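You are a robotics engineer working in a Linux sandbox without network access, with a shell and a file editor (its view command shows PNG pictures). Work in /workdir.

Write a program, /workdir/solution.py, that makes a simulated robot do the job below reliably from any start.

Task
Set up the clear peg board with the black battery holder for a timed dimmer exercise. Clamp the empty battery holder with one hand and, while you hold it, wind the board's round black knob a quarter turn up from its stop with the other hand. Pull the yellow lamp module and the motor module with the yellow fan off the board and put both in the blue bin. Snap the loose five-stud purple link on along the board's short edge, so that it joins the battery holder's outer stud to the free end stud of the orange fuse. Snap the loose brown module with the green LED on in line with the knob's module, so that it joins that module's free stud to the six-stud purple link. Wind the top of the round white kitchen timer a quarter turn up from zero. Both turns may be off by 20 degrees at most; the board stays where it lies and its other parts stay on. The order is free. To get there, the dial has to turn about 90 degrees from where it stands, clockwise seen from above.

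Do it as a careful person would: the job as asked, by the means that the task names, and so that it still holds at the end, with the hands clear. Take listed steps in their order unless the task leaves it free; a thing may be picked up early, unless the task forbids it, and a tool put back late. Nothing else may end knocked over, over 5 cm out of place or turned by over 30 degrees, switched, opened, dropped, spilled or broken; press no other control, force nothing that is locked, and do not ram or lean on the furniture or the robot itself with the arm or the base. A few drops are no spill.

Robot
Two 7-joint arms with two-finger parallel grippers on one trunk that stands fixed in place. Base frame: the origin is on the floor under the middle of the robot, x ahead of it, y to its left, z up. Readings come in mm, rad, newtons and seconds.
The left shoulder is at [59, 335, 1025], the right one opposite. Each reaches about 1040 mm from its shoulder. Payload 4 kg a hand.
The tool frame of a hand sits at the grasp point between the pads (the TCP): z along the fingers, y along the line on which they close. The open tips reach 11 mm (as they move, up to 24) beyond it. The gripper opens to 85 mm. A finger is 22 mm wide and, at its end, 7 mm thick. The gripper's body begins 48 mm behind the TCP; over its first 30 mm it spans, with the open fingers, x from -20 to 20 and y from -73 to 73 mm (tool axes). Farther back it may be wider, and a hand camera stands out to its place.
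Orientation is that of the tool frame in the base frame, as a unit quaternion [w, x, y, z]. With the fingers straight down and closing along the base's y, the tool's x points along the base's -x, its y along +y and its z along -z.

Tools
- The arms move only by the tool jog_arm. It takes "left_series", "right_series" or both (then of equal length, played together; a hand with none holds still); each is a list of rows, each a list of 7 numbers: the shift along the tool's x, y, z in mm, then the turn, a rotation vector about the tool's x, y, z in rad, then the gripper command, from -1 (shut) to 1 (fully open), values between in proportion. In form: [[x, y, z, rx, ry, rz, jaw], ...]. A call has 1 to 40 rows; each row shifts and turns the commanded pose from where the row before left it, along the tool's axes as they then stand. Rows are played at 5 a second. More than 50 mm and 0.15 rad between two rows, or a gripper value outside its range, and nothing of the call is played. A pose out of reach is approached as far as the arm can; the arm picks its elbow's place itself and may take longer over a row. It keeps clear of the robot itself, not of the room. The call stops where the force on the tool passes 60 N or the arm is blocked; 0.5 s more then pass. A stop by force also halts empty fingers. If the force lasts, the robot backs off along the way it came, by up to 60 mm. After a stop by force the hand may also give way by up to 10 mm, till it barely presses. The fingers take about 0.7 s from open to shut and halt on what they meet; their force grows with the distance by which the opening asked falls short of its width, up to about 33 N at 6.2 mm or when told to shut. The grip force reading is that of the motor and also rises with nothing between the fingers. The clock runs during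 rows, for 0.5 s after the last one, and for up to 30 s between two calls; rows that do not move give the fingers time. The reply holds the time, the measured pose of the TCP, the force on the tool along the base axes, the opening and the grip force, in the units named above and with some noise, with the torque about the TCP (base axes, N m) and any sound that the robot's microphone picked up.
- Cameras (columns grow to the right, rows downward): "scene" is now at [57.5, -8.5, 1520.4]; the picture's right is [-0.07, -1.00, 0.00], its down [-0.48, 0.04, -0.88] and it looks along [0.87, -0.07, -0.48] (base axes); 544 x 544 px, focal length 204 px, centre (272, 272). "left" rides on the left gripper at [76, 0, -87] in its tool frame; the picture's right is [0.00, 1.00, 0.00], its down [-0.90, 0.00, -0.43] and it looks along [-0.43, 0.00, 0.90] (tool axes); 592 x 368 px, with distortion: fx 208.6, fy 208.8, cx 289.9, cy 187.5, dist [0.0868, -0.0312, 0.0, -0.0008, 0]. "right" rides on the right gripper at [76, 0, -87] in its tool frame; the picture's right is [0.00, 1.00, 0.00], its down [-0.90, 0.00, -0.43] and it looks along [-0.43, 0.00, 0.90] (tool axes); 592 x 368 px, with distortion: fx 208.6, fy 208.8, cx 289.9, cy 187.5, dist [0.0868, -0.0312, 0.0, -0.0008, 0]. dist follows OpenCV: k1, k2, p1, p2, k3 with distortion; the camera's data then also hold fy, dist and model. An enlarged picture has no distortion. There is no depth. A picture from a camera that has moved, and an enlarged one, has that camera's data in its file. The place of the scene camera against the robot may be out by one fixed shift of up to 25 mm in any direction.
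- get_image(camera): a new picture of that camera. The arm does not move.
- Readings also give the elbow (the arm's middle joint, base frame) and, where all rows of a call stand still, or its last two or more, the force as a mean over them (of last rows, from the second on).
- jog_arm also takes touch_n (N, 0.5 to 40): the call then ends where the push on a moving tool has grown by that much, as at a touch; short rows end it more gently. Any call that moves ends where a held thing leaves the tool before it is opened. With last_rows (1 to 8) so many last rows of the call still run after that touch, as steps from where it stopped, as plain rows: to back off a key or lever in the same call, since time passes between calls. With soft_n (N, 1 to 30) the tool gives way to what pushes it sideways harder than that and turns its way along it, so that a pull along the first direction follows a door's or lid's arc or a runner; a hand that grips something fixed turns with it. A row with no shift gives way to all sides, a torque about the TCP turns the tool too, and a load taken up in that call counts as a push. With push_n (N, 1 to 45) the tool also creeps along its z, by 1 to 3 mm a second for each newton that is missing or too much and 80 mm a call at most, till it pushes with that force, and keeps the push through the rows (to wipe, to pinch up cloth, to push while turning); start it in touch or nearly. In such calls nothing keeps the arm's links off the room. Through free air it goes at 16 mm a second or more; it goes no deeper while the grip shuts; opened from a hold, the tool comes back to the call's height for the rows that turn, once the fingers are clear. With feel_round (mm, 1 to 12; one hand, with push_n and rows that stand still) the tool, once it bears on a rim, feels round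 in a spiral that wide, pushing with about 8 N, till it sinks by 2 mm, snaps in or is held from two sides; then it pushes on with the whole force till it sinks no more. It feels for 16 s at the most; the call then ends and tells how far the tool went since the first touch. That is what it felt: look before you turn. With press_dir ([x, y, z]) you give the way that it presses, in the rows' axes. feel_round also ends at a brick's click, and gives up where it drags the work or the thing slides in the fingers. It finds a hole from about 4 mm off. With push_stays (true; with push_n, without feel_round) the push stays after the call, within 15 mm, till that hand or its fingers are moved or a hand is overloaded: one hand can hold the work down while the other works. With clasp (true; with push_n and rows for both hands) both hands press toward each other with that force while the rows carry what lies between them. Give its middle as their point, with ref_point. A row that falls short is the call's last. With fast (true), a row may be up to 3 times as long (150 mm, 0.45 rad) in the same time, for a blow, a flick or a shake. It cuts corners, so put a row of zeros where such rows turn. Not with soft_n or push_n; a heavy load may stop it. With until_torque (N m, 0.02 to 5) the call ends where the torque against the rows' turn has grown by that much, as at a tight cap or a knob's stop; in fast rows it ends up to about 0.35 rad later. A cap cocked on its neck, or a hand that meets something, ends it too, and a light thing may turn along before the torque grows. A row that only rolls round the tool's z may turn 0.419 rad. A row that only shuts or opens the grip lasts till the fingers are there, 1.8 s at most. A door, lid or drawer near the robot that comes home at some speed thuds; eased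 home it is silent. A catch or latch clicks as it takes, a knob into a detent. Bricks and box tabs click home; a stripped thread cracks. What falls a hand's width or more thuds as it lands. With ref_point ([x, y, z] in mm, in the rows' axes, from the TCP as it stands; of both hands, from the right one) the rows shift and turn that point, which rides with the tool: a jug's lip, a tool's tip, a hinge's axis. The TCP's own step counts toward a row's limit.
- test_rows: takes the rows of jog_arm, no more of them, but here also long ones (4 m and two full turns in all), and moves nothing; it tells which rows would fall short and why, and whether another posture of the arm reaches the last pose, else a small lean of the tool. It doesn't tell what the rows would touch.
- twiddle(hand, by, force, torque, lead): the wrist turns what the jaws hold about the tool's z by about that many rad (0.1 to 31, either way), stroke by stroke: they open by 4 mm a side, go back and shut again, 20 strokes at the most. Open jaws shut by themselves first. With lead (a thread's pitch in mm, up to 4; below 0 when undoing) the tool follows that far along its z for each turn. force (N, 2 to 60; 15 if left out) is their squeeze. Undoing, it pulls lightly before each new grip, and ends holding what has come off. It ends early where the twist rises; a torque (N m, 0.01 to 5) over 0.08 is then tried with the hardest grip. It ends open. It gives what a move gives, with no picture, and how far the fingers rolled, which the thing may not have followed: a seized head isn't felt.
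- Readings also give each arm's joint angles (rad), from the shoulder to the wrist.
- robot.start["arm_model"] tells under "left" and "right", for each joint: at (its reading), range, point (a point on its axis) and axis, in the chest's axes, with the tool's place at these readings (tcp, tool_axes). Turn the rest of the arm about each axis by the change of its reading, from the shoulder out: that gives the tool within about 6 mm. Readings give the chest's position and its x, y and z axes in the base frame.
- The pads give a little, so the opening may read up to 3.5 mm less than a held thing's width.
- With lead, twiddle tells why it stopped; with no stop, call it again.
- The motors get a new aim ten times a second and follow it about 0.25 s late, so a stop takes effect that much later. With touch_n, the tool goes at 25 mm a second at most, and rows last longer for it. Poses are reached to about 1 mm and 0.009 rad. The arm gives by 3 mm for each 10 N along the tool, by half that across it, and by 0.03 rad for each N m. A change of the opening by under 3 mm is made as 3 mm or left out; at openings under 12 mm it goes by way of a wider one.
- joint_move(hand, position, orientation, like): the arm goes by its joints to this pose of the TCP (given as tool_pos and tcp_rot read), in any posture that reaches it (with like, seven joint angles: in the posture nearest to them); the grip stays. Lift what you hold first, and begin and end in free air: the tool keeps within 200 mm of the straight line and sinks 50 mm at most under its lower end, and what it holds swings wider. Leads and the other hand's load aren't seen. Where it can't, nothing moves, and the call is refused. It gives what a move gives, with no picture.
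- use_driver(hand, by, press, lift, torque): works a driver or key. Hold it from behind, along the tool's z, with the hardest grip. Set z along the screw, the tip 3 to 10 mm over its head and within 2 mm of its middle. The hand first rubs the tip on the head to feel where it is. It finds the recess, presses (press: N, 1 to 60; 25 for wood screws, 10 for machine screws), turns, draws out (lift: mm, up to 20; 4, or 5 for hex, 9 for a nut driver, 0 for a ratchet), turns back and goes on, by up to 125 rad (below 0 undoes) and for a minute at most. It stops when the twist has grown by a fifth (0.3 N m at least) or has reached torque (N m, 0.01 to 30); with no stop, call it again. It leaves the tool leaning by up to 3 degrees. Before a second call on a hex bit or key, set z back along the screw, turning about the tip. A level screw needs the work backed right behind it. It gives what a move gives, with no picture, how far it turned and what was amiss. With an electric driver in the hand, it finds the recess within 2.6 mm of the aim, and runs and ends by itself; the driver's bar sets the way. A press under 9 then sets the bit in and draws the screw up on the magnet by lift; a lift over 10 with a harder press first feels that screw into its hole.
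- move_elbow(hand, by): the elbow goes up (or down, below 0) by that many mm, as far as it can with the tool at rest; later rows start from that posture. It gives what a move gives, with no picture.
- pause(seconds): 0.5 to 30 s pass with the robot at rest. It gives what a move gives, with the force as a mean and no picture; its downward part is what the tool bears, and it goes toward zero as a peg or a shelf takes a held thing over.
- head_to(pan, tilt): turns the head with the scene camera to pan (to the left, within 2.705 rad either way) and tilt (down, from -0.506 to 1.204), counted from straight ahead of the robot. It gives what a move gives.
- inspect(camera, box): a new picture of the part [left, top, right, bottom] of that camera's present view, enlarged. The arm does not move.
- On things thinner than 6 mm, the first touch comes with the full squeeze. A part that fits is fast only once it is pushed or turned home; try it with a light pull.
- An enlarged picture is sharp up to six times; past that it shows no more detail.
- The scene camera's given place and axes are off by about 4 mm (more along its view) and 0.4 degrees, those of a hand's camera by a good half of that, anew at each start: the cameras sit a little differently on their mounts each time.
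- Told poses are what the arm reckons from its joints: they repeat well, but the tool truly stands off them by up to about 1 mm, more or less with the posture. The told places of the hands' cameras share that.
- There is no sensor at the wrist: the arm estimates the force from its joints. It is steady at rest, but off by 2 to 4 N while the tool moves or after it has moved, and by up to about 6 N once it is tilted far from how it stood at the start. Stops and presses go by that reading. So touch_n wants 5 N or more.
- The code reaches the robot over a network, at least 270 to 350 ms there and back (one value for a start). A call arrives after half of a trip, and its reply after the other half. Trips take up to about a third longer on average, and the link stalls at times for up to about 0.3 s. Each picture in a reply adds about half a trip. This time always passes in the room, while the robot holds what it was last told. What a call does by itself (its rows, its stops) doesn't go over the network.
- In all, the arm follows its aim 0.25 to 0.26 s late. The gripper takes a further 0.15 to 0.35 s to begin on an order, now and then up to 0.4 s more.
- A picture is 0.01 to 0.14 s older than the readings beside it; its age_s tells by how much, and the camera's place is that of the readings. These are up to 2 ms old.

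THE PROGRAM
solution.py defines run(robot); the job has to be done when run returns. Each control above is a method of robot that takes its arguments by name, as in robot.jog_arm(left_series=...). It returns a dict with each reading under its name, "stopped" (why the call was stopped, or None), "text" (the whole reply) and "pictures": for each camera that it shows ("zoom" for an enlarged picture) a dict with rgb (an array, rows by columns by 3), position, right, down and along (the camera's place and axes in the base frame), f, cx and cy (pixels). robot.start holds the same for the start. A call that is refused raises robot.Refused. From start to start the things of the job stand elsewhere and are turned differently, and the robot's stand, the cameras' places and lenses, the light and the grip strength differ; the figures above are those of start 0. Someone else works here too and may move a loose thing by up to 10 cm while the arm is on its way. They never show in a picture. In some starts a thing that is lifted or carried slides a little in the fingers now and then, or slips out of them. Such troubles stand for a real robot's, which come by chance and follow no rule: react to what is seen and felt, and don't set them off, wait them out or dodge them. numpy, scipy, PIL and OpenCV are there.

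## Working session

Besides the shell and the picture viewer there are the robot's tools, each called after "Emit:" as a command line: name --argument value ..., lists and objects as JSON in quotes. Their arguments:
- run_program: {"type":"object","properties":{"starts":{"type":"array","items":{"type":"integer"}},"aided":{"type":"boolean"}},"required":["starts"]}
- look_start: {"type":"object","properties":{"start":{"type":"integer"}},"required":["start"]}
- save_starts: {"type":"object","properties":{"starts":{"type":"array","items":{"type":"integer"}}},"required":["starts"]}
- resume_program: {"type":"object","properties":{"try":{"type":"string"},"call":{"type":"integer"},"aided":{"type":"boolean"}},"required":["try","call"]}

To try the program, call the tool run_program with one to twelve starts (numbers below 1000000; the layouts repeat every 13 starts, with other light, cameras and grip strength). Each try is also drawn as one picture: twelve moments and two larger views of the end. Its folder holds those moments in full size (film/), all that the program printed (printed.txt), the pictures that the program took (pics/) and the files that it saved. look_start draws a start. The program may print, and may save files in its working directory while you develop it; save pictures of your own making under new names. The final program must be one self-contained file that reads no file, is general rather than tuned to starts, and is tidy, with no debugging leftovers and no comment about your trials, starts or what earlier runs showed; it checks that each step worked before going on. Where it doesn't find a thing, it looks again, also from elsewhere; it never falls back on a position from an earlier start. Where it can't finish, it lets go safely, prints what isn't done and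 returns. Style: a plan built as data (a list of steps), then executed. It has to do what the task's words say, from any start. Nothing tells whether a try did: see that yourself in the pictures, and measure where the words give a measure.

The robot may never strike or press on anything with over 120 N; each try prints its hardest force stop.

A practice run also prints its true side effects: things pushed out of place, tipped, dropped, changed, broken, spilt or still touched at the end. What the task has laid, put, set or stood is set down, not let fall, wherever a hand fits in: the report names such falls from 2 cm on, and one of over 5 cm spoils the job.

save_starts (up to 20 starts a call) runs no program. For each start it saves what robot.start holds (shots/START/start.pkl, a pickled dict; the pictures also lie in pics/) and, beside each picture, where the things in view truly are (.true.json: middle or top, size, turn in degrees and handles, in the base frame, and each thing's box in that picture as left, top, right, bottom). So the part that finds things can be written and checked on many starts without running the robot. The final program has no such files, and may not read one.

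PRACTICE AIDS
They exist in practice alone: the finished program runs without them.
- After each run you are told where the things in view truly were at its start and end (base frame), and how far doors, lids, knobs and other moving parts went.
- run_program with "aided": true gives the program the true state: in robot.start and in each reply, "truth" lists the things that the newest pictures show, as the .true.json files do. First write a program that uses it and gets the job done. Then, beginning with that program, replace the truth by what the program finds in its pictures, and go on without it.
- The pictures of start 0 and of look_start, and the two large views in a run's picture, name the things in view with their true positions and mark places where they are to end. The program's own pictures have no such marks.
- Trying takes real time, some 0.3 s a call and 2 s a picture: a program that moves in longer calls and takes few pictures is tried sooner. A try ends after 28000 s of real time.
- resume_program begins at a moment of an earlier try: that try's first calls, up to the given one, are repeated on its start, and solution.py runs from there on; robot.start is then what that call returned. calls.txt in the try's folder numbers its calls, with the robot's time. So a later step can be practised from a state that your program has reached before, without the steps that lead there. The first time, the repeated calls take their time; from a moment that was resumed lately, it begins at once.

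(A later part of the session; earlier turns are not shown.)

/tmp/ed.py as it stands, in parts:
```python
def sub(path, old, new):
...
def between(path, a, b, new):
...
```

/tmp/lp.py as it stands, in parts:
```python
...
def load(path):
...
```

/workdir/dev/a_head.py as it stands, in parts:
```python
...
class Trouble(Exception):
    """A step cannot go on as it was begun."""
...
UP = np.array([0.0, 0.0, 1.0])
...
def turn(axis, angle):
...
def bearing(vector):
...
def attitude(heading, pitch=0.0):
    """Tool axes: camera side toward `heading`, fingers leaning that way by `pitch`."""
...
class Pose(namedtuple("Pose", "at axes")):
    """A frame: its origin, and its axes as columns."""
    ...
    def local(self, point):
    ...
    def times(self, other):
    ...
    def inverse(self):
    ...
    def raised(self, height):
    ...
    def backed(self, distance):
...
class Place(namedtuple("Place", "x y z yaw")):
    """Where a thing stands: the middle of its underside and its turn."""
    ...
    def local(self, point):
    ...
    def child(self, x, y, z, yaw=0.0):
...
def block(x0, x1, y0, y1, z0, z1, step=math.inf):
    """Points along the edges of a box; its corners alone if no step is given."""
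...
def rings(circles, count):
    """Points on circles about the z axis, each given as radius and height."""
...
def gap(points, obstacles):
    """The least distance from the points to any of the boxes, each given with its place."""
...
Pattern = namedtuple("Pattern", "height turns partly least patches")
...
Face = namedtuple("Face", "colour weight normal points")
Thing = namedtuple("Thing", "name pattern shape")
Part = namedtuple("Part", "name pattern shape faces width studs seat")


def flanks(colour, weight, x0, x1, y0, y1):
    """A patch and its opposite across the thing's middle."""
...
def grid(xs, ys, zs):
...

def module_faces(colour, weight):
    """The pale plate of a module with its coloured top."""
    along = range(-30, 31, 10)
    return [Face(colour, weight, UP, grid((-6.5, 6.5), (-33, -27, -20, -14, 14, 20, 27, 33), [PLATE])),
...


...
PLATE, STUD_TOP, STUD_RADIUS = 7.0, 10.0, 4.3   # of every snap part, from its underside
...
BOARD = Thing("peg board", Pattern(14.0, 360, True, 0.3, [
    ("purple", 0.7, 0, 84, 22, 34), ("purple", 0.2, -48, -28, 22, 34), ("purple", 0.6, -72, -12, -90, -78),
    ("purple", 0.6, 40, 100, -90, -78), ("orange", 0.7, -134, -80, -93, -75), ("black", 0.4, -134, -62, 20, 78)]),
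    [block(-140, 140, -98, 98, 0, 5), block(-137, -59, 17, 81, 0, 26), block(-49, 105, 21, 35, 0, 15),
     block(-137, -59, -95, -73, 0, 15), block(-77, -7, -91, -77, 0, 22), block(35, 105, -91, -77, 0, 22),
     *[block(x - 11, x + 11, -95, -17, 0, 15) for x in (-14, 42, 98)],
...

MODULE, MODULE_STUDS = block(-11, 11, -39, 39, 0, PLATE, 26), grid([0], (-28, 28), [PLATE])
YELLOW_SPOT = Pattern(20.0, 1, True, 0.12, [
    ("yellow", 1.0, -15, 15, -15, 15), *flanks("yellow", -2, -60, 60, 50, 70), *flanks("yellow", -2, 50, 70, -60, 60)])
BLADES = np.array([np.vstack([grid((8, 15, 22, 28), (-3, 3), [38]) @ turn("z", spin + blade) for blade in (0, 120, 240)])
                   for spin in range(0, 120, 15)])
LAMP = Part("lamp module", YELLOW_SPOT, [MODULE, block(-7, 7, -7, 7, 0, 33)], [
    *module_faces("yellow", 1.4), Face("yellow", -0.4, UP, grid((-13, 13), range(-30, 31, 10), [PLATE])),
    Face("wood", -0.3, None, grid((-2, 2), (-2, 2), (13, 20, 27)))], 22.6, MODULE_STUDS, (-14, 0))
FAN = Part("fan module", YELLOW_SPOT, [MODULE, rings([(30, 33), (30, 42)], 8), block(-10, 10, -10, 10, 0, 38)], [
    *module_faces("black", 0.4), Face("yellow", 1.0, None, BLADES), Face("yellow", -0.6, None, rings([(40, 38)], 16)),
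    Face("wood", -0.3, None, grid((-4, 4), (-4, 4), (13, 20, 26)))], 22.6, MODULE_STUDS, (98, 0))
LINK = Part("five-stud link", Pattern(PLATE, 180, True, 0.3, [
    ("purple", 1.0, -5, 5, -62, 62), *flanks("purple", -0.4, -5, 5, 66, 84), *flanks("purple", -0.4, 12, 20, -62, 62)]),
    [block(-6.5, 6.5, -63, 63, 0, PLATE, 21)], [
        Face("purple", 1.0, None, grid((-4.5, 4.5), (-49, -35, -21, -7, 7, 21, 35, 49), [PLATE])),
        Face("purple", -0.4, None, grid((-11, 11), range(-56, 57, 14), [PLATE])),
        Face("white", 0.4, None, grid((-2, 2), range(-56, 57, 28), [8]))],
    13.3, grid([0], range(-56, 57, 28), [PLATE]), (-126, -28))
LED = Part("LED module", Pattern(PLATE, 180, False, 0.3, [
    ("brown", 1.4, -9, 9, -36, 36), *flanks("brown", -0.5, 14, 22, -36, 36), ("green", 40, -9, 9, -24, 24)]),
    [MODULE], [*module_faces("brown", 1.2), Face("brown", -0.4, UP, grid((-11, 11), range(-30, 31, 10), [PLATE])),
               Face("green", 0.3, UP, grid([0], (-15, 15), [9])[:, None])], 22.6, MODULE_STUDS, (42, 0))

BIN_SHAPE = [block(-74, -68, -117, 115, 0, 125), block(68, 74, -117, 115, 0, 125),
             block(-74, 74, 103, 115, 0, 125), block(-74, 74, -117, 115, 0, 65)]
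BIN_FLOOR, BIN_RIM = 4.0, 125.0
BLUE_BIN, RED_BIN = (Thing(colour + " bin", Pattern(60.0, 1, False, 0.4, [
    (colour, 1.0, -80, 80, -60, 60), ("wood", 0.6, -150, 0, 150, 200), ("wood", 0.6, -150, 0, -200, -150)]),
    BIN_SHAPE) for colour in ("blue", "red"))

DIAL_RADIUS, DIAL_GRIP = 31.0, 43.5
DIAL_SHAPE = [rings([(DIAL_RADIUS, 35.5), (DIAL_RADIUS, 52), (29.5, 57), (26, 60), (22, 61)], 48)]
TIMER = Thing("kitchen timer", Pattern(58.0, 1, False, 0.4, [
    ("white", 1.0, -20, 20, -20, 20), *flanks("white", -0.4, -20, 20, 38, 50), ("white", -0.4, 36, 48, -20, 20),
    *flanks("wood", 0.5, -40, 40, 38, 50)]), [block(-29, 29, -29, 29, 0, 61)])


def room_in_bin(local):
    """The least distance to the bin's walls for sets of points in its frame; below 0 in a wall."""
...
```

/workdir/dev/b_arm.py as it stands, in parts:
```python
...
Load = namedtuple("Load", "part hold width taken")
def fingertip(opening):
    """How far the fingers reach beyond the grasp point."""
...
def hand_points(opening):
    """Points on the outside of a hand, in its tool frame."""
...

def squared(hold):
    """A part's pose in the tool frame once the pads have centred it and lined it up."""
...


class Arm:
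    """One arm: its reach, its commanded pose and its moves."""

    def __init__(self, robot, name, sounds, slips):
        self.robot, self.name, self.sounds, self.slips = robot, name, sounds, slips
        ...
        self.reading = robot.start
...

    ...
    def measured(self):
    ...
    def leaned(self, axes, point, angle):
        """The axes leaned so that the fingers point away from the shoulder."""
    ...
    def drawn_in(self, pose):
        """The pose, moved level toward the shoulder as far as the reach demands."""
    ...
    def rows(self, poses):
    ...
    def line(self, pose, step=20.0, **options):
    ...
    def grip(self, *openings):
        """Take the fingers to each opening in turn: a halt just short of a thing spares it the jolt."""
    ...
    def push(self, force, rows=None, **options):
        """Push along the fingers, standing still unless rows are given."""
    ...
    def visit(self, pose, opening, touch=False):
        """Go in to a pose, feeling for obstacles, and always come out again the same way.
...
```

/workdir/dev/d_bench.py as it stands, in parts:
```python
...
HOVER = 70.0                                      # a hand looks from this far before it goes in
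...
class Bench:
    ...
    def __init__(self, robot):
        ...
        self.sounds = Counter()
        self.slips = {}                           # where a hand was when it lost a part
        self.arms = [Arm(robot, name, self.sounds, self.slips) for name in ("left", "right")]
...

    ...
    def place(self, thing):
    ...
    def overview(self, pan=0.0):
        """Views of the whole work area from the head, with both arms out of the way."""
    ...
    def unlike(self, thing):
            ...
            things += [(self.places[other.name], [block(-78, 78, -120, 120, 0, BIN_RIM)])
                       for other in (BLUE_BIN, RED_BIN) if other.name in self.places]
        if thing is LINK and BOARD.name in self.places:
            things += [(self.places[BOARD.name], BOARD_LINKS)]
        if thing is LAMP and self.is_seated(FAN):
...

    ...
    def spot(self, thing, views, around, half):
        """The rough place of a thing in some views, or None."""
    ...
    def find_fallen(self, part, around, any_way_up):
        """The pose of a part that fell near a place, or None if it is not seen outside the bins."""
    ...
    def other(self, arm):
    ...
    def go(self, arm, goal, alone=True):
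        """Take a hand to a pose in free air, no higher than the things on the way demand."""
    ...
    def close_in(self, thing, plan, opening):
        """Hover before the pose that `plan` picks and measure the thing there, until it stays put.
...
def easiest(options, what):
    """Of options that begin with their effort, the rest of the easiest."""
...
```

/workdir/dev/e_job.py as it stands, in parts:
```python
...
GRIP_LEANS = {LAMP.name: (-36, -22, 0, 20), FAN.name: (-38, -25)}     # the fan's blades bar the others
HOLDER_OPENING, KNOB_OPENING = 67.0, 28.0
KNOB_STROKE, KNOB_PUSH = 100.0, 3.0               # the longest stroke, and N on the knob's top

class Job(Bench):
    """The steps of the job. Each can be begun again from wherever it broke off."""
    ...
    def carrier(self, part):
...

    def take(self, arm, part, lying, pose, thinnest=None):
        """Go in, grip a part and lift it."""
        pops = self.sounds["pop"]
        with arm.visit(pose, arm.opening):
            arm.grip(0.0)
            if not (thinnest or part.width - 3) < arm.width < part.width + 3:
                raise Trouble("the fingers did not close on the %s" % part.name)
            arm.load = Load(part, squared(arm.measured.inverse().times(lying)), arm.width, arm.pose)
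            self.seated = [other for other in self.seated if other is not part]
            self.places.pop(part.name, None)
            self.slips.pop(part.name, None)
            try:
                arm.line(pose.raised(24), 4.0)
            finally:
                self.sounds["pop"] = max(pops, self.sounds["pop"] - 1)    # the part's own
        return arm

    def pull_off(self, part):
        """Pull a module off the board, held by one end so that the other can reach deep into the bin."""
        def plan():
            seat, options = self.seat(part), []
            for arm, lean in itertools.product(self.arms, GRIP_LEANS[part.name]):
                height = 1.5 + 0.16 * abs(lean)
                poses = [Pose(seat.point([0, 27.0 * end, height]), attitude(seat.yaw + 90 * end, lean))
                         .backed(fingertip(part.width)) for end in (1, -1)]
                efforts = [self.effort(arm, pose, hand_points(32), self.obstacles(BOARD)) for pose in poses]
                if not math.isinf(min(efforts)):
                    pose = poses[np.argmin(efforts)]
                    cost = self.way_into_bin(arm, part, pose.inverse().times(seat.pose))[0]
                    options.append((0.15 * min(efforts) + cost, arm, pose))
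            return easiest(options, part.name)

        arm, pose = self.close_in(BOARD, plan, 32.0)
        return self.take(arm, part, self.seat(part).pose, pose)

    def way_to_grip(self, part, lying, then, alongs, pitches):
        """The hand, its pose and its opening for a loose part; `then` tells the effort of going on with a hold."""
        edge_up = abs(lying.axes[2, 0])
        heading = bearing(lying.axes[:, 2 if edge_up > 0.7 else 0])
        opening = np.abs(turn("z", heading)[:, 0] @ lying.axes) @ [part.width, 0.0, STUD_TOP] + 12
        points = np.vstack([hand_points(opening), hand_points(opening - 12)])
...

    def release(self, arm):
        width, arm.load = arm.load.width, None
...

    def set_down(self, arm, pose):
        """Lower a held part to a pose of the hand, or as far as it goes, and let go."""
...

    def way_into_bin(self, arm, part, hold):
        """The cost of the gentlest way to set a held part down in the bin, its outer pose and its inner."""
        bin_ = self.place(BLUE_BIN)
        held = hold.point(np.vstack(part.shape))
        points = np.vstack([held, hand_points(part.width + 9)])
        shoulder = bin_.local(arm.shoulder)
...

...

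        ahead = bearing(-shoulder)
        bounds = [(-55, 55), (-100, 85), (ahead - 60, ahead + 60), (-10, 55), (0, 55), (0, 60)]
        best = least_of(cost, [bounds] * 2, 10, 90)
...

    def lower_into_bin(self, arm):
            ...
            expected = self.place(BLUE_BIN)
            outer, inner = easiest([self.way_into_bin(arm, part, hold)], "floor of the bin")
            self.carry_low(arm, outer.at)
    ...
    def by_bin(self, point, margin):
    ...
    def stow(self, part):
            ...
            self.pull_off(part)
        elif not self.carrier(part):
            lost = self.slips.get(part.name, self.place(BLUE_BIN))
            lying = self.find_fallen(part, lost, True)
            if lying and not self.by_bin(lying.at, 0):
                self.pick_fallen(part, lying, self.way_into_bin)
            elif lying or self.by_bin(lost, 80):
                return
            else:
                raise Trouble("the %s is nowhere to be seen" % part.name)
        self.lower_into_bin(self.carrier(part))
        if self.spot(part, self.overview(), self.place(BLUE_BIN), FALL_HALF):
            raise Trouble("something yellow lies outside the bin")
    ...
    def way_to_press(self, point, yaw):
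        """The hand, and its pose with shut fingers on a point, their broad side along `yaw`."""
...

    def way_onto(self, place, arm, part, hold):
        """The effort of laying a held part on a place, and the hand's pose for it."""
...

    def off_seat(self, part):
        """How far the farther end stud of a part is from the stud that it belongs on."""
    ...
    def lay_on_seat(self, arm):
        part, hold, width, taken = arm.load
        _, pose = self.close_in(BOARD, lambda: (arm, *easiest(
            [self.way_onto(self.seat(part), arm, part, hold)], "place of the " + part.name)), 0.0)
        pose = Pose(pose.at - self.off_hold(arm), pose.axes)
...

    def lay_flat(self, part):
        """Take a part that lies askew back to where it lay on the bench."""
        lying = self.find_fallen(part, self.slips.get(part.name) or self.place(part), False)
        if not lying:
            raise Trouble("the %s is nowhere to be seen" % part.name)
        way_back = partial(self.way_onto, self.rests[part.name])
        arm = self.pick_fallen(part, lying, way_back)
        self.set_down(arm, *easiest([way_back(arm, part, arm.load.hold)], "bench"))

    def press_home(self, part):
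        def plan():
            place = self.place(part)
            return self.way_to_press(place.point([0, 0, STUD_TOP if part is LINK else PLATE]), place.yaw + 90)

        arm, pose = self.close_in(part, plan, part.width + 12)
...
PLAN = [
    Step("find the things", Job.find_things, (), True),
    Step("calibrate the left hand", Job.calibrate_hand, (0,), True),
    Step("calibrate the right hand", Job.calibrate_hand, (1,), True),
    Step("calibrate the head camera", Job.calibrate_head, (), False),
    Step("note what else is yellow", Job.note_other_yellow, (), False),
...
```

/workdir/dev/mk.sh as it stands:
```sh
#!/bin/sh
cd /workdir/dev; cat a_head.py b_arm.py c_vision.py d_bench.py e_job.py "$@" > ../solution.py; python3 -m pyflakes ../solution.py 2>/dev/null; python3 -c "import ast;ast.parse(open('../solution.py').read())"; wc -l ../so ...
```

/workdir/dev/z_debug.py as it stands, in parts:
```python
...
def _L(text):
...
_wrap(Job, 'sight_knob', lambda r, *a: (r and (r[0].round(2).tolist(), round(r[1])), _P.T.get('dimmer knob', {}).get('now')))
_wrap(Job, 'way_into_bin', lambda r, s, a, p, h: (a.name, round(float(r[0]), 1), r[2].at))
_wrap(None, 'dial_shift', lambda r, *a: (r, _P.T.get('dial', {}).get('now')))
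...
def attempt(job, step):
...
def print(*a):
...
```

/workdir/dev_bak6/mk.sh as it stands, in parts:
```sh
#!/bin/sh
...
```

```bash
cd /workdir/runs && for d in 060_start*; do echo "## $d"; grep -E "INJECT|FIT_POSE|PRINT|SURVEY.*bin" $d/log.txt | cut -c1-260 | awk '!s[substr($0,11)]++' | head -14; done; cat /tmp/lp.py /tmp/pic.py /tmp/ed.py
```

```text
## 060_start2002
 12  18.2 SURVEY {'peg board': array([648.5,  79.5, 900. , -90. ]), 'blue bin': array([930.5,  37.5, 900. , 219. ]), 'red bin': array([ 962. , -448. ,  900. ,  266.5]), 'kitchen timer': array([ 782., -246.,  900.,    0.])}
 43  93.4 SURVEY {'blue bin': array([918. ,  24.5, 899.6, 220. ]), 'red bin': array([ 951. , -464.5,  899.6,  267.2]), 'kitchen timer': array([ 770. , -255. ,  899.6,    0. ]), 'five-stud link': array([665. , 279. , 899.6,   0. ]), 'LED module': array([ 539. ,
 60 142.6 PRINT put the lamp module in the blue bin: the lamp module slipped out of the fingers
 74 165.9 FIT_POSE (4, 0.84, array([722.7,  44.1, 899.6,   4.5]), array([741.6,  47. , 901.8]), 18, -15, ([746.0, 48.0, 918.0], -16.0, 19))
 74 165.9 PRINT put the lamp module in the blue bin: no hand can get at the lamp module
 88 193.3 FIT_POSE (4, 0.86, array([736.2,  42.6, 899.6,   4.5]), array([741.3,  47.2, 901.9]), 18, -15, ([746.0, 48.0, 918.0], -16.0, 19))
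103 223.7 FIT_POSE (4, 0.86, array([736.2,  42.6, 899.6,   4.5]), array([741.5,  46.8, 901.7]), 18, -15, ([746.0, 48.0, 918.0], -16.0, 19))
117 250.9 FIT_POSE (4, 0.86, array([722.7,  42.6, 899.6,   4.5]), array([741.6,  46.9, 901.8]), 18, 166, ([746.0, 48.0, 918.0], -16.0, 19))
132 280.5 FIT_POSE (4, 0.84, array([736.2,  42.6, 899.6,   4.5]), array([741.4,  47. , 901.9]), 18, -15, ([746.0, 48.0, 918.0], -16.0, 19))
145 325.0 INJECT fan module at [ 694.8    3.9 1020.2]
148 330.4 PRINT put the fan module in the blue bin: the fan module slipped out of the fingers
162 355.6 FIT_POSE (4, 0.89, array([686.9,  43.7, 899.6,  -4.5]), array([647.6,  -2.2, 919. ]), 71, 44, ([650.0, 15.0, 925.0], -138.0, 72))
162 355.6 PRINT put the fan module in the blue bin: no hand can get at the fan module
177 386.4 FIT_POSE (4, 0.86, array([685.4,  34.7, 899.6,  -4.5]), array([647.6,  -1.9, 918.6]), 70, 45, ([650.0, 15.0, 925.0], -138.0, 72))
## 060_start2004
 12  18.2 SURVEY {'peg board': array([ 531.5,    7.5,  900. , -168. ]), 'blue bin': array([ 871.5, -106.5,  900. ,   72.5]), 'red bin': array([ 900.5, -498.5,  900. ,  265.5]), 'kitchen timer': array([ 569., -204.,  900.,    0.])}
 43  91.8 SURVEY {'blue bin': array([ 869.5, -118. ,  899.3,   73. ]), 'red bin': array([ 900.5, -513.5,  899.3,  266.5]), 'kitchen timer': array([ 569. , -220.5,  899.3,    0. ]), 'five-stud link': array([602. , 228. , 899.3,   0. ]), 'LED module': array([ 47
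 84 196.9 INJECT fan module at [ 502.7 -133.7 1072.7]
 87 201.2 PRINT put the fan module in the blue bin: the fan module slipped out of the fingers
101 224.9 FIT_POSE (4, 0.71, array([442.4, -15.5, 899.3,   4.5]), array([465.5,  -9.8, 943.3]), 177, 30, ([463.0, -9.0, 929.0], -151.0, 179))
120 289.2 PRINT All steps are done.
## 060_start2005
 11  16.1 SURVEY {'peg board': array([468.5,  82.5, 900. , 102. ]), 'blue bin': array([878. , -49. , 900. , 291.5]), 'red bin': array([ 856.5, -508. ,  900. ,  266. ]), 'kitchen timer': array([ 689., -285.,  900.,    0.])}
 42  89.8 SURVEY {'blue bin': array([866. , -50. , 899.5, 292.2]), 'red bin': array([ 845. , -513.5,  899.5,  266.2]), 'kitchen timer': array([ 678.5, -288. ,  899.5,    0. ]), 'five-stud link': array([629. , 228. , 899.5,   0. ]), 'LED module': array([ 503. ,
 59 138.7 INJECT lamp module at [ 648.5   -5.1 1036.6]
 62 142.9 PRINT put the lamp module in the blue bin: the lamp module slipped out of the fingers
 76 168.0 FIT_POSE (4, 0.8, array([618.5, -19.2, 899.5,  -3. ]), array([651.9, -12.5, 899.7]), 1, -79, ([653.0, -11.0, 916.0], 101.0, 0))
107 281.8 INJECT fan module at [ 708.   -42.5 1055.5]
110 286.0 PRINT put the fan module in the blue bin: the fan module slipped out of the fingers
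124 308.6 FIT_POSE (4, 0.67, array([ 705.8, -139.8,  899.5,    4.5]), array([ 739.9, -133.7,  939.1]), 176, 60, ([740.0, -134.0, 925.0], 59.0, 180))
142 364.2 PRINT All steps are done.
## 060_start2007
 12  20.3 SURVEY {'peg board': array([474.5, 133.5, 900. ,  78. ]), 'blue bin': array([825.5, 159.5, 900. ,  72. ]), 'red bin': array([ 843. , -518.5,  900. ,  264.2]), 'kitchen timer': array([ 845. , -130.5,  900. ,    0. ])}
 43  94.8 SURVEY {'blue bin': array([822.5, 173.5, 899.3,  71. ]), 'red bin': array([ 848. , -512. ,  899.3,  266.2]), 'kitchen timer': array([ 848. , -121.5,  899.3,    0. ]), 'five-stud link': array([636.5, 229.5, 899.3,   0. ]), 'LED module': array([ 513.5,
 60 138.0 INJECT lamp module at [ 708.  184. 1044.]
 63 142.6 PRINT put the lamp module in the blue bin: the lamp module slipped out of the fingers
115 227.5 INJECT fan module at [ 591.6  204.1 1054.7]
118 232.2 PRINT put the fan module in the blue bin: the fan module slipped out of the fingers
134 256.8 FIT_POSE (4, 0.74, array([672.2, 221.4, 899.3,  -3. ]), array([628.9, 218.9, 910.3]), 75, -2, ([646.0, 216.0, 915.0], 171.0, 74))
134 256.8 PRINT put the fan module in the blue bin: no hand can get at the fan module
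148 284.6 FIT_POSE (4, 0.73, array([672.2, 221.4, 899.3,  -3. ]), array([629. , 218.8, 910.3]), 75, -2, ([646.0, 216.0, 915.0], 171.0, 74))
162 311.9 FIT_POSE (4, 0.73, array([672.2, 221.4, 899.3,  -3. ]), array([629. , 218.9, 910.2]), 75, -2, ([646.0, 216.0, 915.0], 171.0, 74))
176 338.7 FIT_POSE (4, 0.73, array([672.2, 221.4, 899.3,  -3. ]), array([629. , 218.8, 910.1]), 75, -3, ([646.0, 216.0, 915.0], 171.0, 74))
191 368.0 FIT_POSE (4, 0.74, array([672.2, 221.4, 899.3,  -3. ]), array([629.1, 219. , 910.2]), 75, -2, ([646.0, 216.0, 915.0], 171.0, 74))
192 376.9 PRINT Not done: put the fan module in the blue bin
## 060_start2009
 12  18.2 SURVEY {'peg board': array([468.5,  49.5, 900. , 178.5]), 'blue bin': array([ 797. , -118.5,  900. ,  176.2]), 'red bin': array([ 863. , -465. ,  900. ,  266.2]), 'kitchen timer': array([ 605., -360.,  900.,    0.])}
 43  93.3 SURVEY {'blue bin': array([ 786. , -116. ,  899.5,  175.8]), 'red bin': array([ 849.5, -463. ,  899.5,  266.5]), 'kitchen timer': array([ 593. , -357. ,  899.5,    0. ]), 'five-stud link': array([530. , 279. , 899.5,   0. ]), 'LED module': array([ 40
 60 141.4 INJECT lamp module at [ 735.9 -122.  1049.5]
 63 145.7 PRINT put the lamp module in the blue bin: the lamp module slipped out of the fingers
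115 226.6 INJECT fan module at [ 587.8   -1.2 1004.8]
118 230.9 PRINT put the fan module in the blue bin: the fan module slipped out of the fingers
134 255.9 FIT_POSE (4, 0.82, array([641.7,  15.8, 899.5,   4.5]), array([599. ,  11.1, 911.1]), 78, 3, ([616.0, 9.0, 914.0], 174.0, 77))
134 255.9 PRINT put the fan module in the blue bin: no hand can get at the fan module
148 284.7 FIT_POSE (4, 0.81, array([641.7,  15.8, 899.5,   4.5]), array([598.9,  11.3, 911.3]), 78, 2, ([616.0, 9.0, 914.0], 174.0, 77))
162 313.0 FIT_POSE (4, 0.8, array([641.7,  15.8, 899.5,   4.5]), array([599. ,  11.3, 911.1]), 78, 3, ([616.0, 9.0, 914.0], 174.0, 77))
177 343.8 FIT_POSE (4, 0.81, array([641.7,  15.8, 899.5,  -1.5]), array([598.8,  11.3, 911. ]), 78, 3, ([616.0, 9.0, 914.0], 174.0, 77))
191 372.2 FIT_POSE (4, 0.81, array([641.7,  15.8, 899.5,   4.5]), array([598.9,  11.1, 911.2]), 78, 4, ([616.0, 9.0, 914.0], 174.0, 77))
192 381.2 PRINT Not done: put the fan module in the blue bin
## 060_start2010
 12  20.7 SURVEY {'peg board': array([516.5, 187.5, 900. , -93. ]), 'blue bin': array([920. ,  15.5, 900. , 291. ]), 'red bin': array([ 903. , -502.5,  900. ,  267. ]), 'kitchen timer': array([638. , -58.5, 900. ,   0. ])}
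 43  97.3 SURVEY {'blue bin': array([918.5,   1. , 900.3, 291. ]), 'red bin': array([ 898.5, -515. ,  900.3,  266.5]), 'kitchen timer': array([638. , -73.5, 900.3,   0. ]), 'five-stud link': array([645.5, 336. , 900.3,   0. ]), 'LED module': array([519.5, -93.
 63 158.8 INJECT lamp module at [ 776.3    4.7 1052.1]
 66 163.2 PRINT put the lamp module in the blue bin: the lamp module slipped out of the fingers
 81 191.0 FIT_POSE (4, 0.32, array([ 661. , -133.2,  900.3,   -3. ]), array([645.4, -80.5, 966. ]), 151, -53, ([670.0, -112.0, 909.0], -11.0, 104))
 99 222.0 FIT_POSE (4, 0.31, array([ 665.5, -133.2,  900.3,   -3. ]), array([645.5, -80.5, 966.1]), 151, -53, ([670.0, -112.0, 909.0], -11.0, 104))
117 253.3 FIT_POSE (4, 0.3, array([ 655. , -134.7,  900.3,   -3. ]), array([644.5, -81.3, 969.1]), 152, 134, ([670.0, -112.0, 909.0], -11.0, 104))
150 339.7 PRINT put the fan module in the blue bin: the fan module slipped out of the fingers
165 365.9 FIT_POSE (4, 0.4, array([ 660. , -134.5,  900.3,   -3. ]), array([643.1, -72.5, 941.2]), 68, -121, ([698.0, -3.0, 914.0], -65.0, 77))
183 397.1 FIT_POSE (4, 0.39, array([ 664.5, -134.5,  900.3,   -3. ]), array([643.3, -72.3, 941. ]), 68, -120, ([698.0, -3.0, 914.0], -65.0, 77))
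201 429.0 FIT_POSE (4, 0.39, array([ 655.5, -134.5,  900.3,   -3. ]), array([643.5, -71.9, 940.9]), 70, -114, ([698.0, -3.0, 914.0], -65.0, 77))
212 461.2 FIT_POSE (4, 0.84, array([718.5, -26.5, 900.3,  -3. ]), array([691.5,  11.3, 910.9]), 75, -60, ([698.0, -3.0, 914.0], -65.0, 77))
212 461.2 PRINT put the fan module in the blue bin: no hand can get at the fan module
227 492.1 FIT_POSE (4, 0.4, array([ 660. , -134.5,  900.3,   -3. ]), array([642.6, -73.3, 940.8]), 64, -121, ([698.0, -3.0, 914.0], -65.0, 77))
import sys,json,glob,builtins
from PIL import Image
for f in ('a_head','b_arm','c_vision','d_bench','e_job'): exec(open('/workdir/dev/%s.py'%f).read())
np.set_printoptions(precision=1,suppress=True,linewidth=180)
def load(path):
    j=json.load(open(path[:-4]+'.json')); j=j.get('camera',j) if isinstance(j.get('camera'),dict) else j
    p={k:(np.array(v) if isinstance(v,list) else v) for k,v in j.items()}; p['rgb']=np.array(Image.open(path).convert('RGB')); return p
import glob
def pic(run,n):
    calls=[l.split() for l in open(run+'/calls.txt')]
    ins=[int(c[0]) for c in calls if c[3]=='inspect']
    return sorted(glob.glob(run+'/pics/*_zoom.png'))[ins.index(n)]
def sub(path, old, new):
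    s=open(path).read(); assert s.count(old)==1, (path, old[:50], s.count(old)); open(path,'w').write(s.replace(old,new))
def between(path, a, b, new):
    s=open(path).read(); i=s.index(a); j=s.index(b,i); open(path,'w').write(s[:i]+new+s[j:])
```

```bash
cd /workdir/runs && ls -ld --time-style=full-iso 05[6-9]_* 060_* | awk '{print $7, $9}' | cut -c1-8,19- | awk '{k=substr($2,1,3); if(!(k in a)){a[k]=$1}; b[k]=$1; n[k]++} END{for(k in a) print k, a[k], b[k], n[k]}' | sort; ls 060_start2002; cat /tmp/q12.py /tmp/q10.py
```

```text
056 16:20:53 16:20:53 1
057 16:42:36 16:43:28 6
058 16:47:01 16:47:01 1
059 17:04:06 17:01:04 9
060 17:31:38 17:46:31 6
calls.txt
film
film.png
log.txt
pics
printed.txt
solution.py
exec(open('/tmp/lp.py').read()); exec(open('/tmp/pic.py').read())
run='/workdir/runs/059_start2004'
P=Pose(np.array([425,-86.1,918.6]),None)
ims=[]
for n in (84,86,88,90):
    p=load(pic(run,n)); im=p['rgb'].copy(); v=View(p,np.zeros(6))
    c=v.pixels([410,-80,920]); s=p['f']/np.linalg.norm(v.position-[410,-80,920])*85
    for pt,col in (([425,-86.1,918.6],(255,0,0)),([412.7,-60.9,918],(0,255,0))):
        cv2.circle(im,tuple(int(x) for x in v.pixels(pt)),2,col,-1)
    M=np.array([[250/s,0,250-c[0]*250/s],[0,250/s,250-c[1]*250/s]]); ims.append(cv2.warpAffine(im,M,(500,500),flags=cv2.INTER_CUBIC))
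Image.fromarray(np.vstack([np.hstack(ims[:2]),np.hstack(ims[2:])])).save('/tmp/o.png')
exec(open('/tmp/lp.py').read()); import pickle,time
for f in sorted(glob.glob('/workdir/runs/05[34]_*/shots.pkl')):
  for s in pickle.load(open(f,'rb')):
    part={p.name:p for p in (LAMP,FAN,LINK,LED)}[s['part']]; c=np.array(s['truth']['centre'])
    V=[View(p,m) for p,m in s['views']]; V=[v for v in V if v.sample(c[None,None])[1][0,0]>10]
    b=Bench.__new__(Bench); b.places={k:Place(*v) for k,v in s['places'].items()}; b.seated=[FAN] if part is LAMP else []
    sc0,rough=find([V[0].without(b.unlike(part))],part.pattern,Place(*s["point"][:2],s["level"],0),(250,250))
    t=time.time(); sc,P=fit_pose([v.without(b.unlike(part)) for v in V],part,rough if sc0>part.pattern.least and np.hypot(*(rough.pose.at-c)[:2])<50 else Place(*c[:2],s["level"],0),part is LAMP or part is FAN)
    mid={'lamp module':16,'fan module':16.8,'five-stud link':5,'LED module':6}[part.name]
    print(f[14:25],part.name[:4],len(V),'rough %.2f'%sc0,np.round(rough.pose.at-c)[:2],'fit %.2f'%sc,'err',P.point([0,0,mid])-c,'tilt',round(math.degrees(math.acos(P.axes[2,2]))),s['truth']['tilt'],'yaw',round(wrap(2*(bearing(P.axes[:,0])-s['truth']['yaw']))/2),'%.0fs'%(time.time()-t))
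```

```bash
cd /workdir && cp -r dev dev_bak7 && cd dev && cat > /tmp/e1.py <<'EOF'
exec(open('/tmp/ed.py').read())
H,B,C,D,E=['/workdir/dev/%s.py'%f for f in ('a_head','b_arm','c_vision','d_bench','e_job')]
sub(H,'''Thing = namedtuple("Thing", "name pattern shape")
Part = namedtuple("Part", "name pattern shape faces width studs seat")
''','''# A pinch is a point on a part, the part's axis along which the fingers close on it, the size of what they
# enclose, and the part's own boxes that they have to avoid.
Pinch = namedtuple("Pinch", "point axis size avoid")
Thing = namedtuple("Thing", "name pattern shape")
Part = namedtuple("Part", "name pattern shape faces width studs seat pinches")
''')
sub(H,'''def module_faces(colour, weight):''','''def plate_pinches(width, alongs, *avoid):
    """Pinches by a plate's edges and by its faces."""
    return [Pinch((0, along, STUD_TOP / 2), axis, (width, 0, STUD_TOP), avoid) for along in alongs for axis in (0, 2)]


def module_faces(colour, weight):''')
between(H,'MODULE, MODULE_STUDS = ','BIN_SHAPE = ','''MODULE, MODULE_STUDS = block(-11, 11, -39, 39, 0, PLATE, 26), grid([0], (-28, 28), [PLATE])
MODULE_WIDTH, LINK_WIDTH, ALONGS = 22.6, 13.3, (0, 14, -14, 28, -28)
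BULB, MOTOR, PROPELLER = block(-7, 7, -7, 7, 0, 33), block(-10, 10, -10, 10, 0, 38), rings([(30, 33), (30, 42)], 8)
YELLOW_SPOT = Pattern(20.0, 1, True, 0.12, [
    ("yellow", 1.0, -15, 15, -15, 15), *flanks("yellow", -2, -60, 60, 50, 70), *flanks("yellow", -2, 50, 70, -60, 60)])
BLADES = np.array([np.vstack([grid((8, 15, 22, 28), (-3, 3), [38]) @ turn("z", spin + blade) for blade in (0, 120, 240)])
                   for spin in range(0, 120, 15)])
LAMP = Part(
    "lamp module", YELLOW_SPOT, [MODULE, BULB],
    [*module_faces("yellow", 1.4), Face("yellow", -0.4, UP, grid((-13, 13), range(-30, 31, 10), [PLATE])),
     Face("wood", -0.3, None, grid((-2, 2), (-2, 2), (13, 20, 27)))],
    MODULE_WIDTH, MODULE_STUDS, (-14, 0),
    plate_pinches(MODULE_WIDTH, ALONGS, BULB) + [Pinch((0, 0, 19), axis, (16, 16, 22), ()) for axis in (0, 1)])
FAN = Part(
    "fan module", YELLOW_SPOT, [MODULE, PROPELLER, MOTOR],
    [*module_faces("black", 0.4), Face("yellow", 1.0, None, BLADES), Face("yellow", -0.6, None, rings([(40, 38)], 16)),
     Face("wood", -0.3, None, grid((-4, 4), (-4, 4), (13, 20, 26)))],
    MODULE_WIDTH, MODULE_STUDS, (98, 0),
    plate_pinches(MODULE_WIDTH, ALONGS, PROPELLER, MOTOR) + [Pinch((0, 0, 21), 2, (MODULE_WIDTH, 0, 42), ())])
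LINK = Part(
    "five-stud link",
    Pattern(PLATE, 180, True, 0.3, [("purple", 1.0, -5, 5, -62, 62), *flanks("purple", -0.4, -5, 5, 66, 84),
                                    *flanks("purple", -0.4, 12, 20, -62, 62)]),
    [block(-6.5, 6.5, -63, 63, 0, PLATE, 21)],
    [Face("purple", 1.0, None, grid((-4.5, 4.5), (-49, -35, -21, -7, 7, 21, 35, 49), [PLATE])),
     Face("purple", -0.4, None, grid((-11, 11), range(-56, 57, 14), [PLATE])),
     Face("white", 0.4, None, grid((-2, 2), range(-56, 57, 28), [8]))],
    LINK_WIDTH, grid([0], range(-56, 57, 28), [PLATE]), (-126, -28), plate_pinches(LINK_WIDTH, ALONGS + (48, -48)))
LED = Part(
    "LED module",
    Pattern(PLATE, 180, False, 0.3, [("brown", 1.4, -9, 9, -36, 36), *flanks("brown", -0.5, 14, 22, -36, 36),
                                     ("green", 40, -9, 9, -24, 24)]),
    [MODULE],
    [*module_faces("brown", 1.2), Face("brown", -0.4, UP, grid((-11, 11), range(-30, 31, 10), [PLATE])),
     Face("green", 0.3, UP, grid([0], (-15, 15), [9])[:, None])],
    MODULE_WIDTH, MODULE_STUDS, (42, 0), plate_pinches(MODULE_WIDTH, ALONGS))

''')
between(B,'def squared(hold):','class Arm:','''def gripped(part, lying, pose, width):
    """The load of a hand that shuts on a part at a pose; the pads centre the part and line it up."""
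    hold = pose.inverse().times(lying)
    axis = np.argmax(np.abs(hold.axes[1]))
    across = hold.axes[:, axis]
    axes = Rotation.align_vectors([[0.0, np.sign(across[1]), 0.0]], [across])[0].as_matrix() @ hold.axes
    pinched = hold.local([0.0, 0.0, fingertip(width) - 3])
    if axis < 2:
        pinched[axis] = 0.0
    return Load(part, Pose(hold.point(pinched) * [1, 0, 1] - axes @ pinched, axes), width, pose)


''')
sub(D,'''                       for other in (BLUE_BIN, RED_BIN) if other.name in self.places]
''','''                       for other in (BLUE_BIN, RED_BIN) if other.name in self.places]
            things += [(self.places[TIMER.name], DIAL_SHAPE)] if TIMER.name in self.places else []
''')
between(E,'    def take(self','    def release(self','''    def take(self, arm, part, lying, pose, thinnest=None):
        """Go in with fingers that are open a little wider than a part, grip it and lift it."""
        pops, opening = self.sounds["pop"], arm.opening
        with arm.visit(pose, opening):
            arm.grip(0.0)
            if not (thinnest or part.width - 3) < arm.width < opening - 6:
                raise Trouble("the fingers did not close on the %s" % part.name)
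            arm.load = gripped(part, lying, arm.measured, arm.width)
            self.seated = [other for other in self.seated if other is not part]
            self.places.pop(part.name, None)
            self.slips.pop(part.name, None)
            try:
                arm.line(pose.raised(24), 4.0)
            finally:
                self.sounds["pop"] = max(pops, self.sounds["pop"] - 1)    # the part's own
        return arm

    def pull_off(self, part):
        """Pull a module off the board, held by one end so that the other can reach deep into the bin."""
        def plan():
            seat, options = self.seat(part), []
            for arm, lean in itertools.product(self.arms, GRIP_LEANS[part.name]):
                height = 1.5 + 0.16 * abs(lean)
                poses = [Pose(seat.point([0, 27.0 * end, height]), attitude(seat.yaw + 90 * end, lean))
                         .backed(fingertip(part.width)) for end in (1, -1)]
                efforts = [self.effort(arm, pose, hand_points(32), self.obstacles(BOARD)) for pose in poses]
                if not math.isinf(min(efforts)):
                    pose = poses[np.argmin(efforts)]
                    cost = self.way_into_bin(arm, gripped(part, seat.pose, pose, part.width))[0]
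                    options.append((0.15 * min(efforts) + cost, arm, pose))
            return easiest(options, part.name)

        arm, pose = self.close_in(BOARD, plan, 32.0)
        return self.take(arm, part, self.seat(part).pose, pose)

    def way_to_grip(self, part, lying, then, pinches, pitches=(0,), lifts=(0,)):
        """The hand, its pose and its opening for a loose part; `then` tells the effort of going on with a load."""
        options = []
        for arm, (point, axis, size, avoid) in itertools.product(self.arms, pinches):
            if abs(lying.axes[2, axis]) > 0.72:
                continue
            heading = bearing(lying.axes[:, axis])
            width, _, depth = np.abs(turn("z", heading).T @ lying.axes) @ size
            points = np.vstack([hand_points(width + 12), hand_points(width)])
            obstacles = self.obstacles() + [(lying, box) for box in avoid]
            tip = lying.point(point) - UP * 0.3 * depth
            tip[2] = max(tip[2], arm.level + 2)
            grips = []
            for end, pitch, lean, lift in itertools.product((90, -90), pitches, (0, 4, 8, 12), lifts):
                axes = arm.leaned(attitude(heading + end, pitch), tip, lean)
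                pose = Pose(tip + UP * (lift + 0.15 * (lean + abs(pitch))), axes).backed(fingertip(width))
                awkward = 2 * lean + 0.3 * abs(pitch) + 10 * lift + abs(point[1]) + point[2]
                grips.append((self.effort(arm, pose, points, obstacles) + awkward, pose))
            options += [(effort + then(arm, gripped(part, lying, pose, size[axis]))[0], arm, pose, width + 12)
                        for effort, pose in sorted(grips, key=lambda grip: grip[0])[:2] if effort < math.inf]
        return easiest(options, part.name)

    def pick_up(self, part, then):
        """Pick up a part that lies flat, near its middle."""
        pinches = [pinch for pinch in part.pinches if abs(pinch.point[1]) < 20]
        arm, pose = self.close_in(
            part, lambda: self.way_to_grip(part, self.place(part).pose, then, pinches)[:2], part.width + 12)
        self.rests.setdefault(part.name, self.place(part))
        return self.take(arm, part, self.place(part).pose, pose)

    def pick_fallen(self, part, lying, then):
        arm, pose, opening = self.way_to_grip(part, lying, then, part.pinches, (0, 20, -20, 38, -38), (0, 3, 6))
        arm.opening = opening
        self.go(arm, arm.drawn_in(pose.backed(HOVER)))
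        return self.take(arm, part, lying, pose, 3.0)

''')
sub(E,'''    def way_into_bin(self, arm, part, hold):
        """The cost of the gentlest way to set a held part down in the bin, its outer pose and its inner."""
        bin_ = self.place(BLUE_BIN)
        held = hold.point(np.vstack(part.shape))
        points = np.vstack([held, hand_points(part.width + 9)])''','''    def way_into_bin(self, arm, load):
        """The cost of the gentlest way to set a held part down in the bin, its outer pose and its inner."""
        bin_, hold = self.place(BLUE_BIN), load.hold
        held = hold.point(np.vstack(load.part.shape))
        points = np.vstack([held, hand_points(load.width + 9)])''')
sub(E,'self.way_into_bin(arm, part, hold)], "floor','self.way_into_bin(arm, arm.load)], "floor')
between(E,'''        elif not self.carrier(part):
            lost =''','        if self.spot(part, self.overview()','''        elif not self.carrier(part):
            lost = self.slips.get(part.name, self.place(BLUE_BIN))
            lying = self.find_fallen(part, lost, True)
            if lying and not self.by_bin(lying.at, 0):
                self.pick_fallen(part, lying, self.way_into_bin)
            elif not lying and not self.by_bin(lost, 80):
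                raise Trouble("the %s is nowhere to be seen" % part.name)
        if self.carrier(part):
            self.lower_into_bin(self.carrier(part))
''')
between(E,'    def way_onto(self','    def off_seat','''    def way_onto(self, place, arm, load):
        """The effort of laying a held part on a place, and the hand's pose for it."""
        poses = [place.child(0, 0, 0, end).pose.times(load.hold.inverse()) for end in (0, 180)]
        return min(((self.effort(arm, pose, hand_points(load.width + 9), self.obstacles(BOARD)), pose) for pose in poses),
                   key=lambda option: option[0])

''')
sub(E,'''        part, hold, width, taken = arm.load
        _, pose = self.close_in(BOARD, lambda: (arm, *easiest(
            [self.way_onto(self.seat(part), arm, part, hold)], "place''','''        part, _, width, taken = arm.load
        _, pose = self.close_in(BOARD, lambda: (arm, *easiest(
            [self.way_onto(self.seat(part), arm, arm.load)], "place''')
sub(E,'[way_back(arm, part, arm.load.hold)]','[way_back(arm, arm.load)]')
sub('/workdir/dev/z_debug.py','lambda r, s, a, p, h: (a.name','lambda r, s, a, l: (a.name')
EOF
python3 /tmp/e1.py && ./mk.sh z_debug.py && grep -n "squared" *.py | grep -v "^old\|^p[0-9]"
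cat > /tmp/fk.py <<'EOF'
exec(open('/tmp/lp.py').read()); import pickle,time
class FR:
    start=pickle.load(open(sorted(glob.glob('/workdir/shots/*/start.pkl'))[0],'rb'))
LAY={0:((639,70,-90),(775,-258),(911,25,-141),(539,-150)),1:((620,102,-90),(748,-242),(907,59,-150),(520,-118)),2:((530,-5,-168),(573,-218),(864,-118,72),(478,-200)),3:((457,83,102),(685,-288),(860,-49,-66),(504,-200)),4:((467,28,-43),(747,-395),(870,-93,-160),(531,-250)),5:((472,143,78),(856,-119),(817,171,70),(513,-200)),6:((657,20,-90),(851,-308),(894,-32,-169),(557,-200)),7:((459,54,178),(599,-367),(781,-115,176),(402,-150)),8:((520,177,-93),(644,-70),(911,1,-67),(520,-92)),9:((532,153,-90),(613,-91),(829,-56,31),(520,-100)),10:((490,151,159),(815,4),(797,186,-4),(470,-57)),11:((541,70,-90),(764,-139),(766,292,6),(441,-150)),12:((556,20,-90),(712,-218),(904,152,-39),(456,-200))}
def job(l):
    j=Job(FR); b,t,n,led=LAY[l%13]
    j.places={BOARD.name:Place(b[0],b[1],899.5,b[2]),TIMER.name:Place(*t,899.5,0),BLUE_BIN.name:Place(n[0],n[1],899.5,n[2]),RED_BIN.name:Place(880,-500,899.5,266),LED.name:Place(*led,899.5,0)}
    for a in j.arms: a.level=899.5; a.pose=a.home
    return j
EOF
cat > /tmp/q20.py <<'EOF'
exec(open('/tmp/fk.py').read())
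def P(at,tilt,b,sign): return Pose(np.array(at,float),turn('z',b)@turn('y',tilt*sign))
for l,part,lying in [(2002,LAMP,P([741.6,47,901.8],18,-15,1)),(2002,FAN,P([647.6,-2,919],71,44,1)),(2007,FAN,P([629,218.9,910.3],75,-2,1)),(2009,FAN,P([599,11.1,911.1],78,3,1)),(2010,FAN,P([691.5,11.3,910.9],75,-60,1)),(2010,LAMP,P([655,-112,912],104,-11,1))]:
    j=job(l); j.seated=[FAN] if part is LAMP else []; t=time.time()
    try:
        arm,pose,op=j.way_to_grip(part,lying,j.way_into_bin,part.pinches,(0,20,-20,38,-38),(0,3,6))
        print(l,part.name,arm.name,lying.local(pose.point([0,0,23])),op,j.way_into_bin(arm,gripped(part,lying,pose,op-12))[0],'%.1fs'%(time.time()-t))
    except Trouble as e: print(l,e,'%.1fs'%(time.time()-t))
EOF
python3 /tmp/q20.py
```

```text
1767 ../solution.py
2002 lamp module left [ 1.1  0.  15. ] 28.0 29.39472391900589 5.8s
2002 fan module left [ 9.8 -0.3 17.7] 59.06962046590306 115.88639274629804 7.9s
2007 fan module left [ 3.4 -1.  20.3] 58.41819512345784 17.127736464169026 7.1s
2009 no hand can get at the fan module 5.7s
2010 fan module right [ 8.   0.5 18.9] 58.418195123457835 inf 6.3s
2010 lamp module right [  6.4 -28.    6.6] 27.170392103312462 38.01888040757656 9.0s
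```

```bash
cd /workdir/dev && cat > /tmp/e2.py <<'EOF'
exec(open('/tmp/ed.py').read())
H,B,C,D,E=['/workdir/dev/%s.py'%f for f in ('a_head','b_arm','c_vision','d_bench','e_job')]
sub(H,'(0, 14, -14, 28, -28)','(0, 14, -14, 28, -28, 34, -34)')
sub(E,'''    def way_to_grip(self, part, lying, then, pinches, pitches=(0,), lifts=(0,)):
        """The hand, its pose and its opening for a loose part; `then` tells the effort of going on with a load."""
''','''    def draw_clear(self, part, lying):
        """Draw a part away from what it lies against, under the shut fingertips."""
        points = lying.point(np.vstack(part.shape))
        shift = max((50 * turn("z", heading)[:, 0] for heading in range(0, 360, 30)),
                    key=lambda shift: gap(points + shift, self.obstacles()))
        middle = (points.min(axis=0) + points.max(axis=0)) / 2
        self.astray[part.name] = Place(*(middle + shift), 0.0)
        arm, pose = self.way_to_press(middle, bearing(lying.axes[:, 1]))
        arm.opening = 0.0
        self.go(arm, arm.drawn_in(pose.backed(HOVER)))
        with arm.visit(pose.raised(-6), 0.0, touch=True) as touched:
            if touched:
                arm.push(LIGHT_PUSH)
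                arm.push(LIGHT_PUSH, arm.rows(between(arm.pose, Pose(arm.pose.at + shift, arm.pose.axes), 5.0)))
                arm.line(arm.pose.raised(45))

    def find_grip(self, part, lying, then, pinches, pitches=(0,), lifts=(0,)):
        """The hand, its pose and its opening for a loose part; `then` tells the effort of going on with a load.

        Where the fingers have no room, the part is drawn clear for the next attempt.
        """
''')
sub(E,'''[:2] if effort < math.inf]
        return easiest(options, part.name)''','''[:2] if effort < math.inf]
        if not options:
            self.draw_clear(part, lying)
        return easiest(options, part.name)''')
s=open(E).read().replace('way_to_grip','find_grip').replace('self.slips','self.astray').replace('KNOB_STROKE, KNOB_PUSH = 100.0, 3.0               # the longest stroke, and N on the knob\'s top','KNOB_STROKE = 100.0                               # the longest one\nLIGHT_PUSH = 3.0                                  # N, to move a thing under the fingertips').replace('KNOB_PUSH','LIGHT_PUSH'); open(E,'w').write(s)
s=open(D).read().replace('self.slips = {}                           # where a hand was when it lost a part','self.astray = {}                          # near where a part is that may not lie flat').replace('self.slips','self.astray'); open(D,'w').write(s)
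s=open(B).read().replace('sounds, slips','sounds, astray').replace('self.slips','self.astray'); open(B,'w').write(s)
sub(E,'(-10, 55), (0, 55), (0, 60)]','(-10, 55), (0, 55), (0, 90)]')
between(E,'    def lay_flat(self','    def press_home','''    def lay_flat(self, part):
        """See how a part lies that has gone astray and, unless it lies flat on the bench, take it back there."""
        lying = self.find_fallen(part, self.astray.get(part.name) or self.place(part), True)
        if not lying:
            raise Trouble("the %s is nowhere to be seen" % part.name)
        place = Place(*lying.at[:2], self.area.z, bearing(lying.axes[:, 0]))
        if lying.axes[2, 2] > 0.9 and gap(place.point(part.shape[0]), self.obstacles()) > 3:
            self.places[part.name] = place
            return
        way_back = partial(self.way_onto, self.rests.get(part.name, place))
        arm = self.pick_fallen(part, lying, way_back)
        self.set_down(arm, *easiest([way_back(arm, arm.load)], "bench"))

''')
EOF
python3 /tmp/e2.py
cat > y_slip.py <<'EOF'


# ---- experiment: open the fingers at a random moment of a carry
_SLIP, _DONE = {}, Counter()
_follow = Arm.follow
def _f(self, poses, **options):
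    if self.load and not options and self.load.part.name in _WHICH and _DONE[self.load.part.name] < _TIMES:
        name = self.load.part.name
        if name not in _SLIP:
            seed = int(self.robot.start['pictures']['scene']['rgb'].astype(int).sum()) + len(name) + ord(name[0]) + _SALT + 1000 * _DONE[name]
            _SLIP[name] = int(np.random.default_rng(seed).integers(3, 32 if self.load.part.pattern is YELLOW_SPOT else 26))
        if 0 < _SLIP[name] <= len(poses):
            n = _SLIP.pop(name); _DONE[name] += 1
            _follow(self, poses[:n]); load, self.load = self.load, None
            _L('INJECT %s at %s' % (name, self.measured.times(load.hold).at))
            self.grip(load.width + 4, 0.0); self.load = load
            return _follow(self, [self.pose])
        _SLIP[name] = max(0, _SLIP[name] - len(poses))
    return _follow(self, poses, **options)
Arm.follow = _f
ATTEMPTS = 8
EOF
cat > y_a.py <<'EOF'
_WHICH, _SALT, _TIMES = (LINK.name, LED.name), 0, 3
PLAN[11:-1] = []
PLAN[7:9] = []
EOF
sed -i 's/way_to_grip/find_grip/' /tmp/q20.py; sed -i 's/^    j=job(l);/    Job.draw_clear=lambda *a: print("DRAW"); j=job(l);/' /tmp/q20.py; python3 /tmp/q20.py; ./mk.sh y_slip.py y_a.py z_debug.py
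```

```text
2002 lamp module left [ 1.1  0.  15. ] 28.0 29.397907446004737 10.4s
2002 fan module left [10.3 -0.2 17.5] 59.06962046590306 115.92704039486941 9.2s
2007 fan module left [ 3.4 -1.  20.3] 58.41819512345784 17.14274232045047 14.0s
2009 fan module left [-2.  34.4  5.4] 26.48028021981942 13.863604264588847 9.7s
2010 fan module right [ 8.   0.5 18.9] 58.418195123457835 inf 4.3s
2010 lamp module right [  6.4 -34.    6.6] 27.170392103312462 25.57750027586229 8.7s
1817 ../solution.py
```

```bash
cd /workdir/dev && cat > /tmp/q21.py <<'EOF'
exec(open('/tmp/fk.py').read())
def P(at,tilt,b,sign): return Pose(np.array(at,float),turn('z',b)@turn('y',tilt*sign))
j=job(2010); j.seated=[]; lying=P([691.5,11.3,910.9],75,-60,1)
_l=least_of
def least_of(*a):
    r=_l(*a); print('   ',round(r.fun,1),r.x); return r
def then(arm,load):
    r=j.way_into_bin(arm,load); print(arm.name,load.width,lying.local(load.taken.point([0,0,23])),r[0]); return r
j.find_grip(FAN,lying,then,FAN.pinches,(0,20,-20,38,-38),(0,3,6))
EOF
python3 /tmp/q21.py
```

```text
    159.5 [  8.4 -69.1  36.4  36.2  21.9  49.4]
left 42 [ 9.8  0.1 18.6] 159.53190802856784
    129.5 [ 17.  -73.3  41.6  36.1  28.1  46.1]
left 42 [ 9.2  0.2 18.8] 129.53226008204285
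    126.7 [ -0.4 -98.1  95.7  34.1   1.   45.2]
right 42 [ 8.   0.5 18.9] 126.65552741257281
    136.3 [  0.  -74.9  90.   38.   20.5  33.4]
right 42 [ 9.2  0.3 18.6] 136.25260205111726
```

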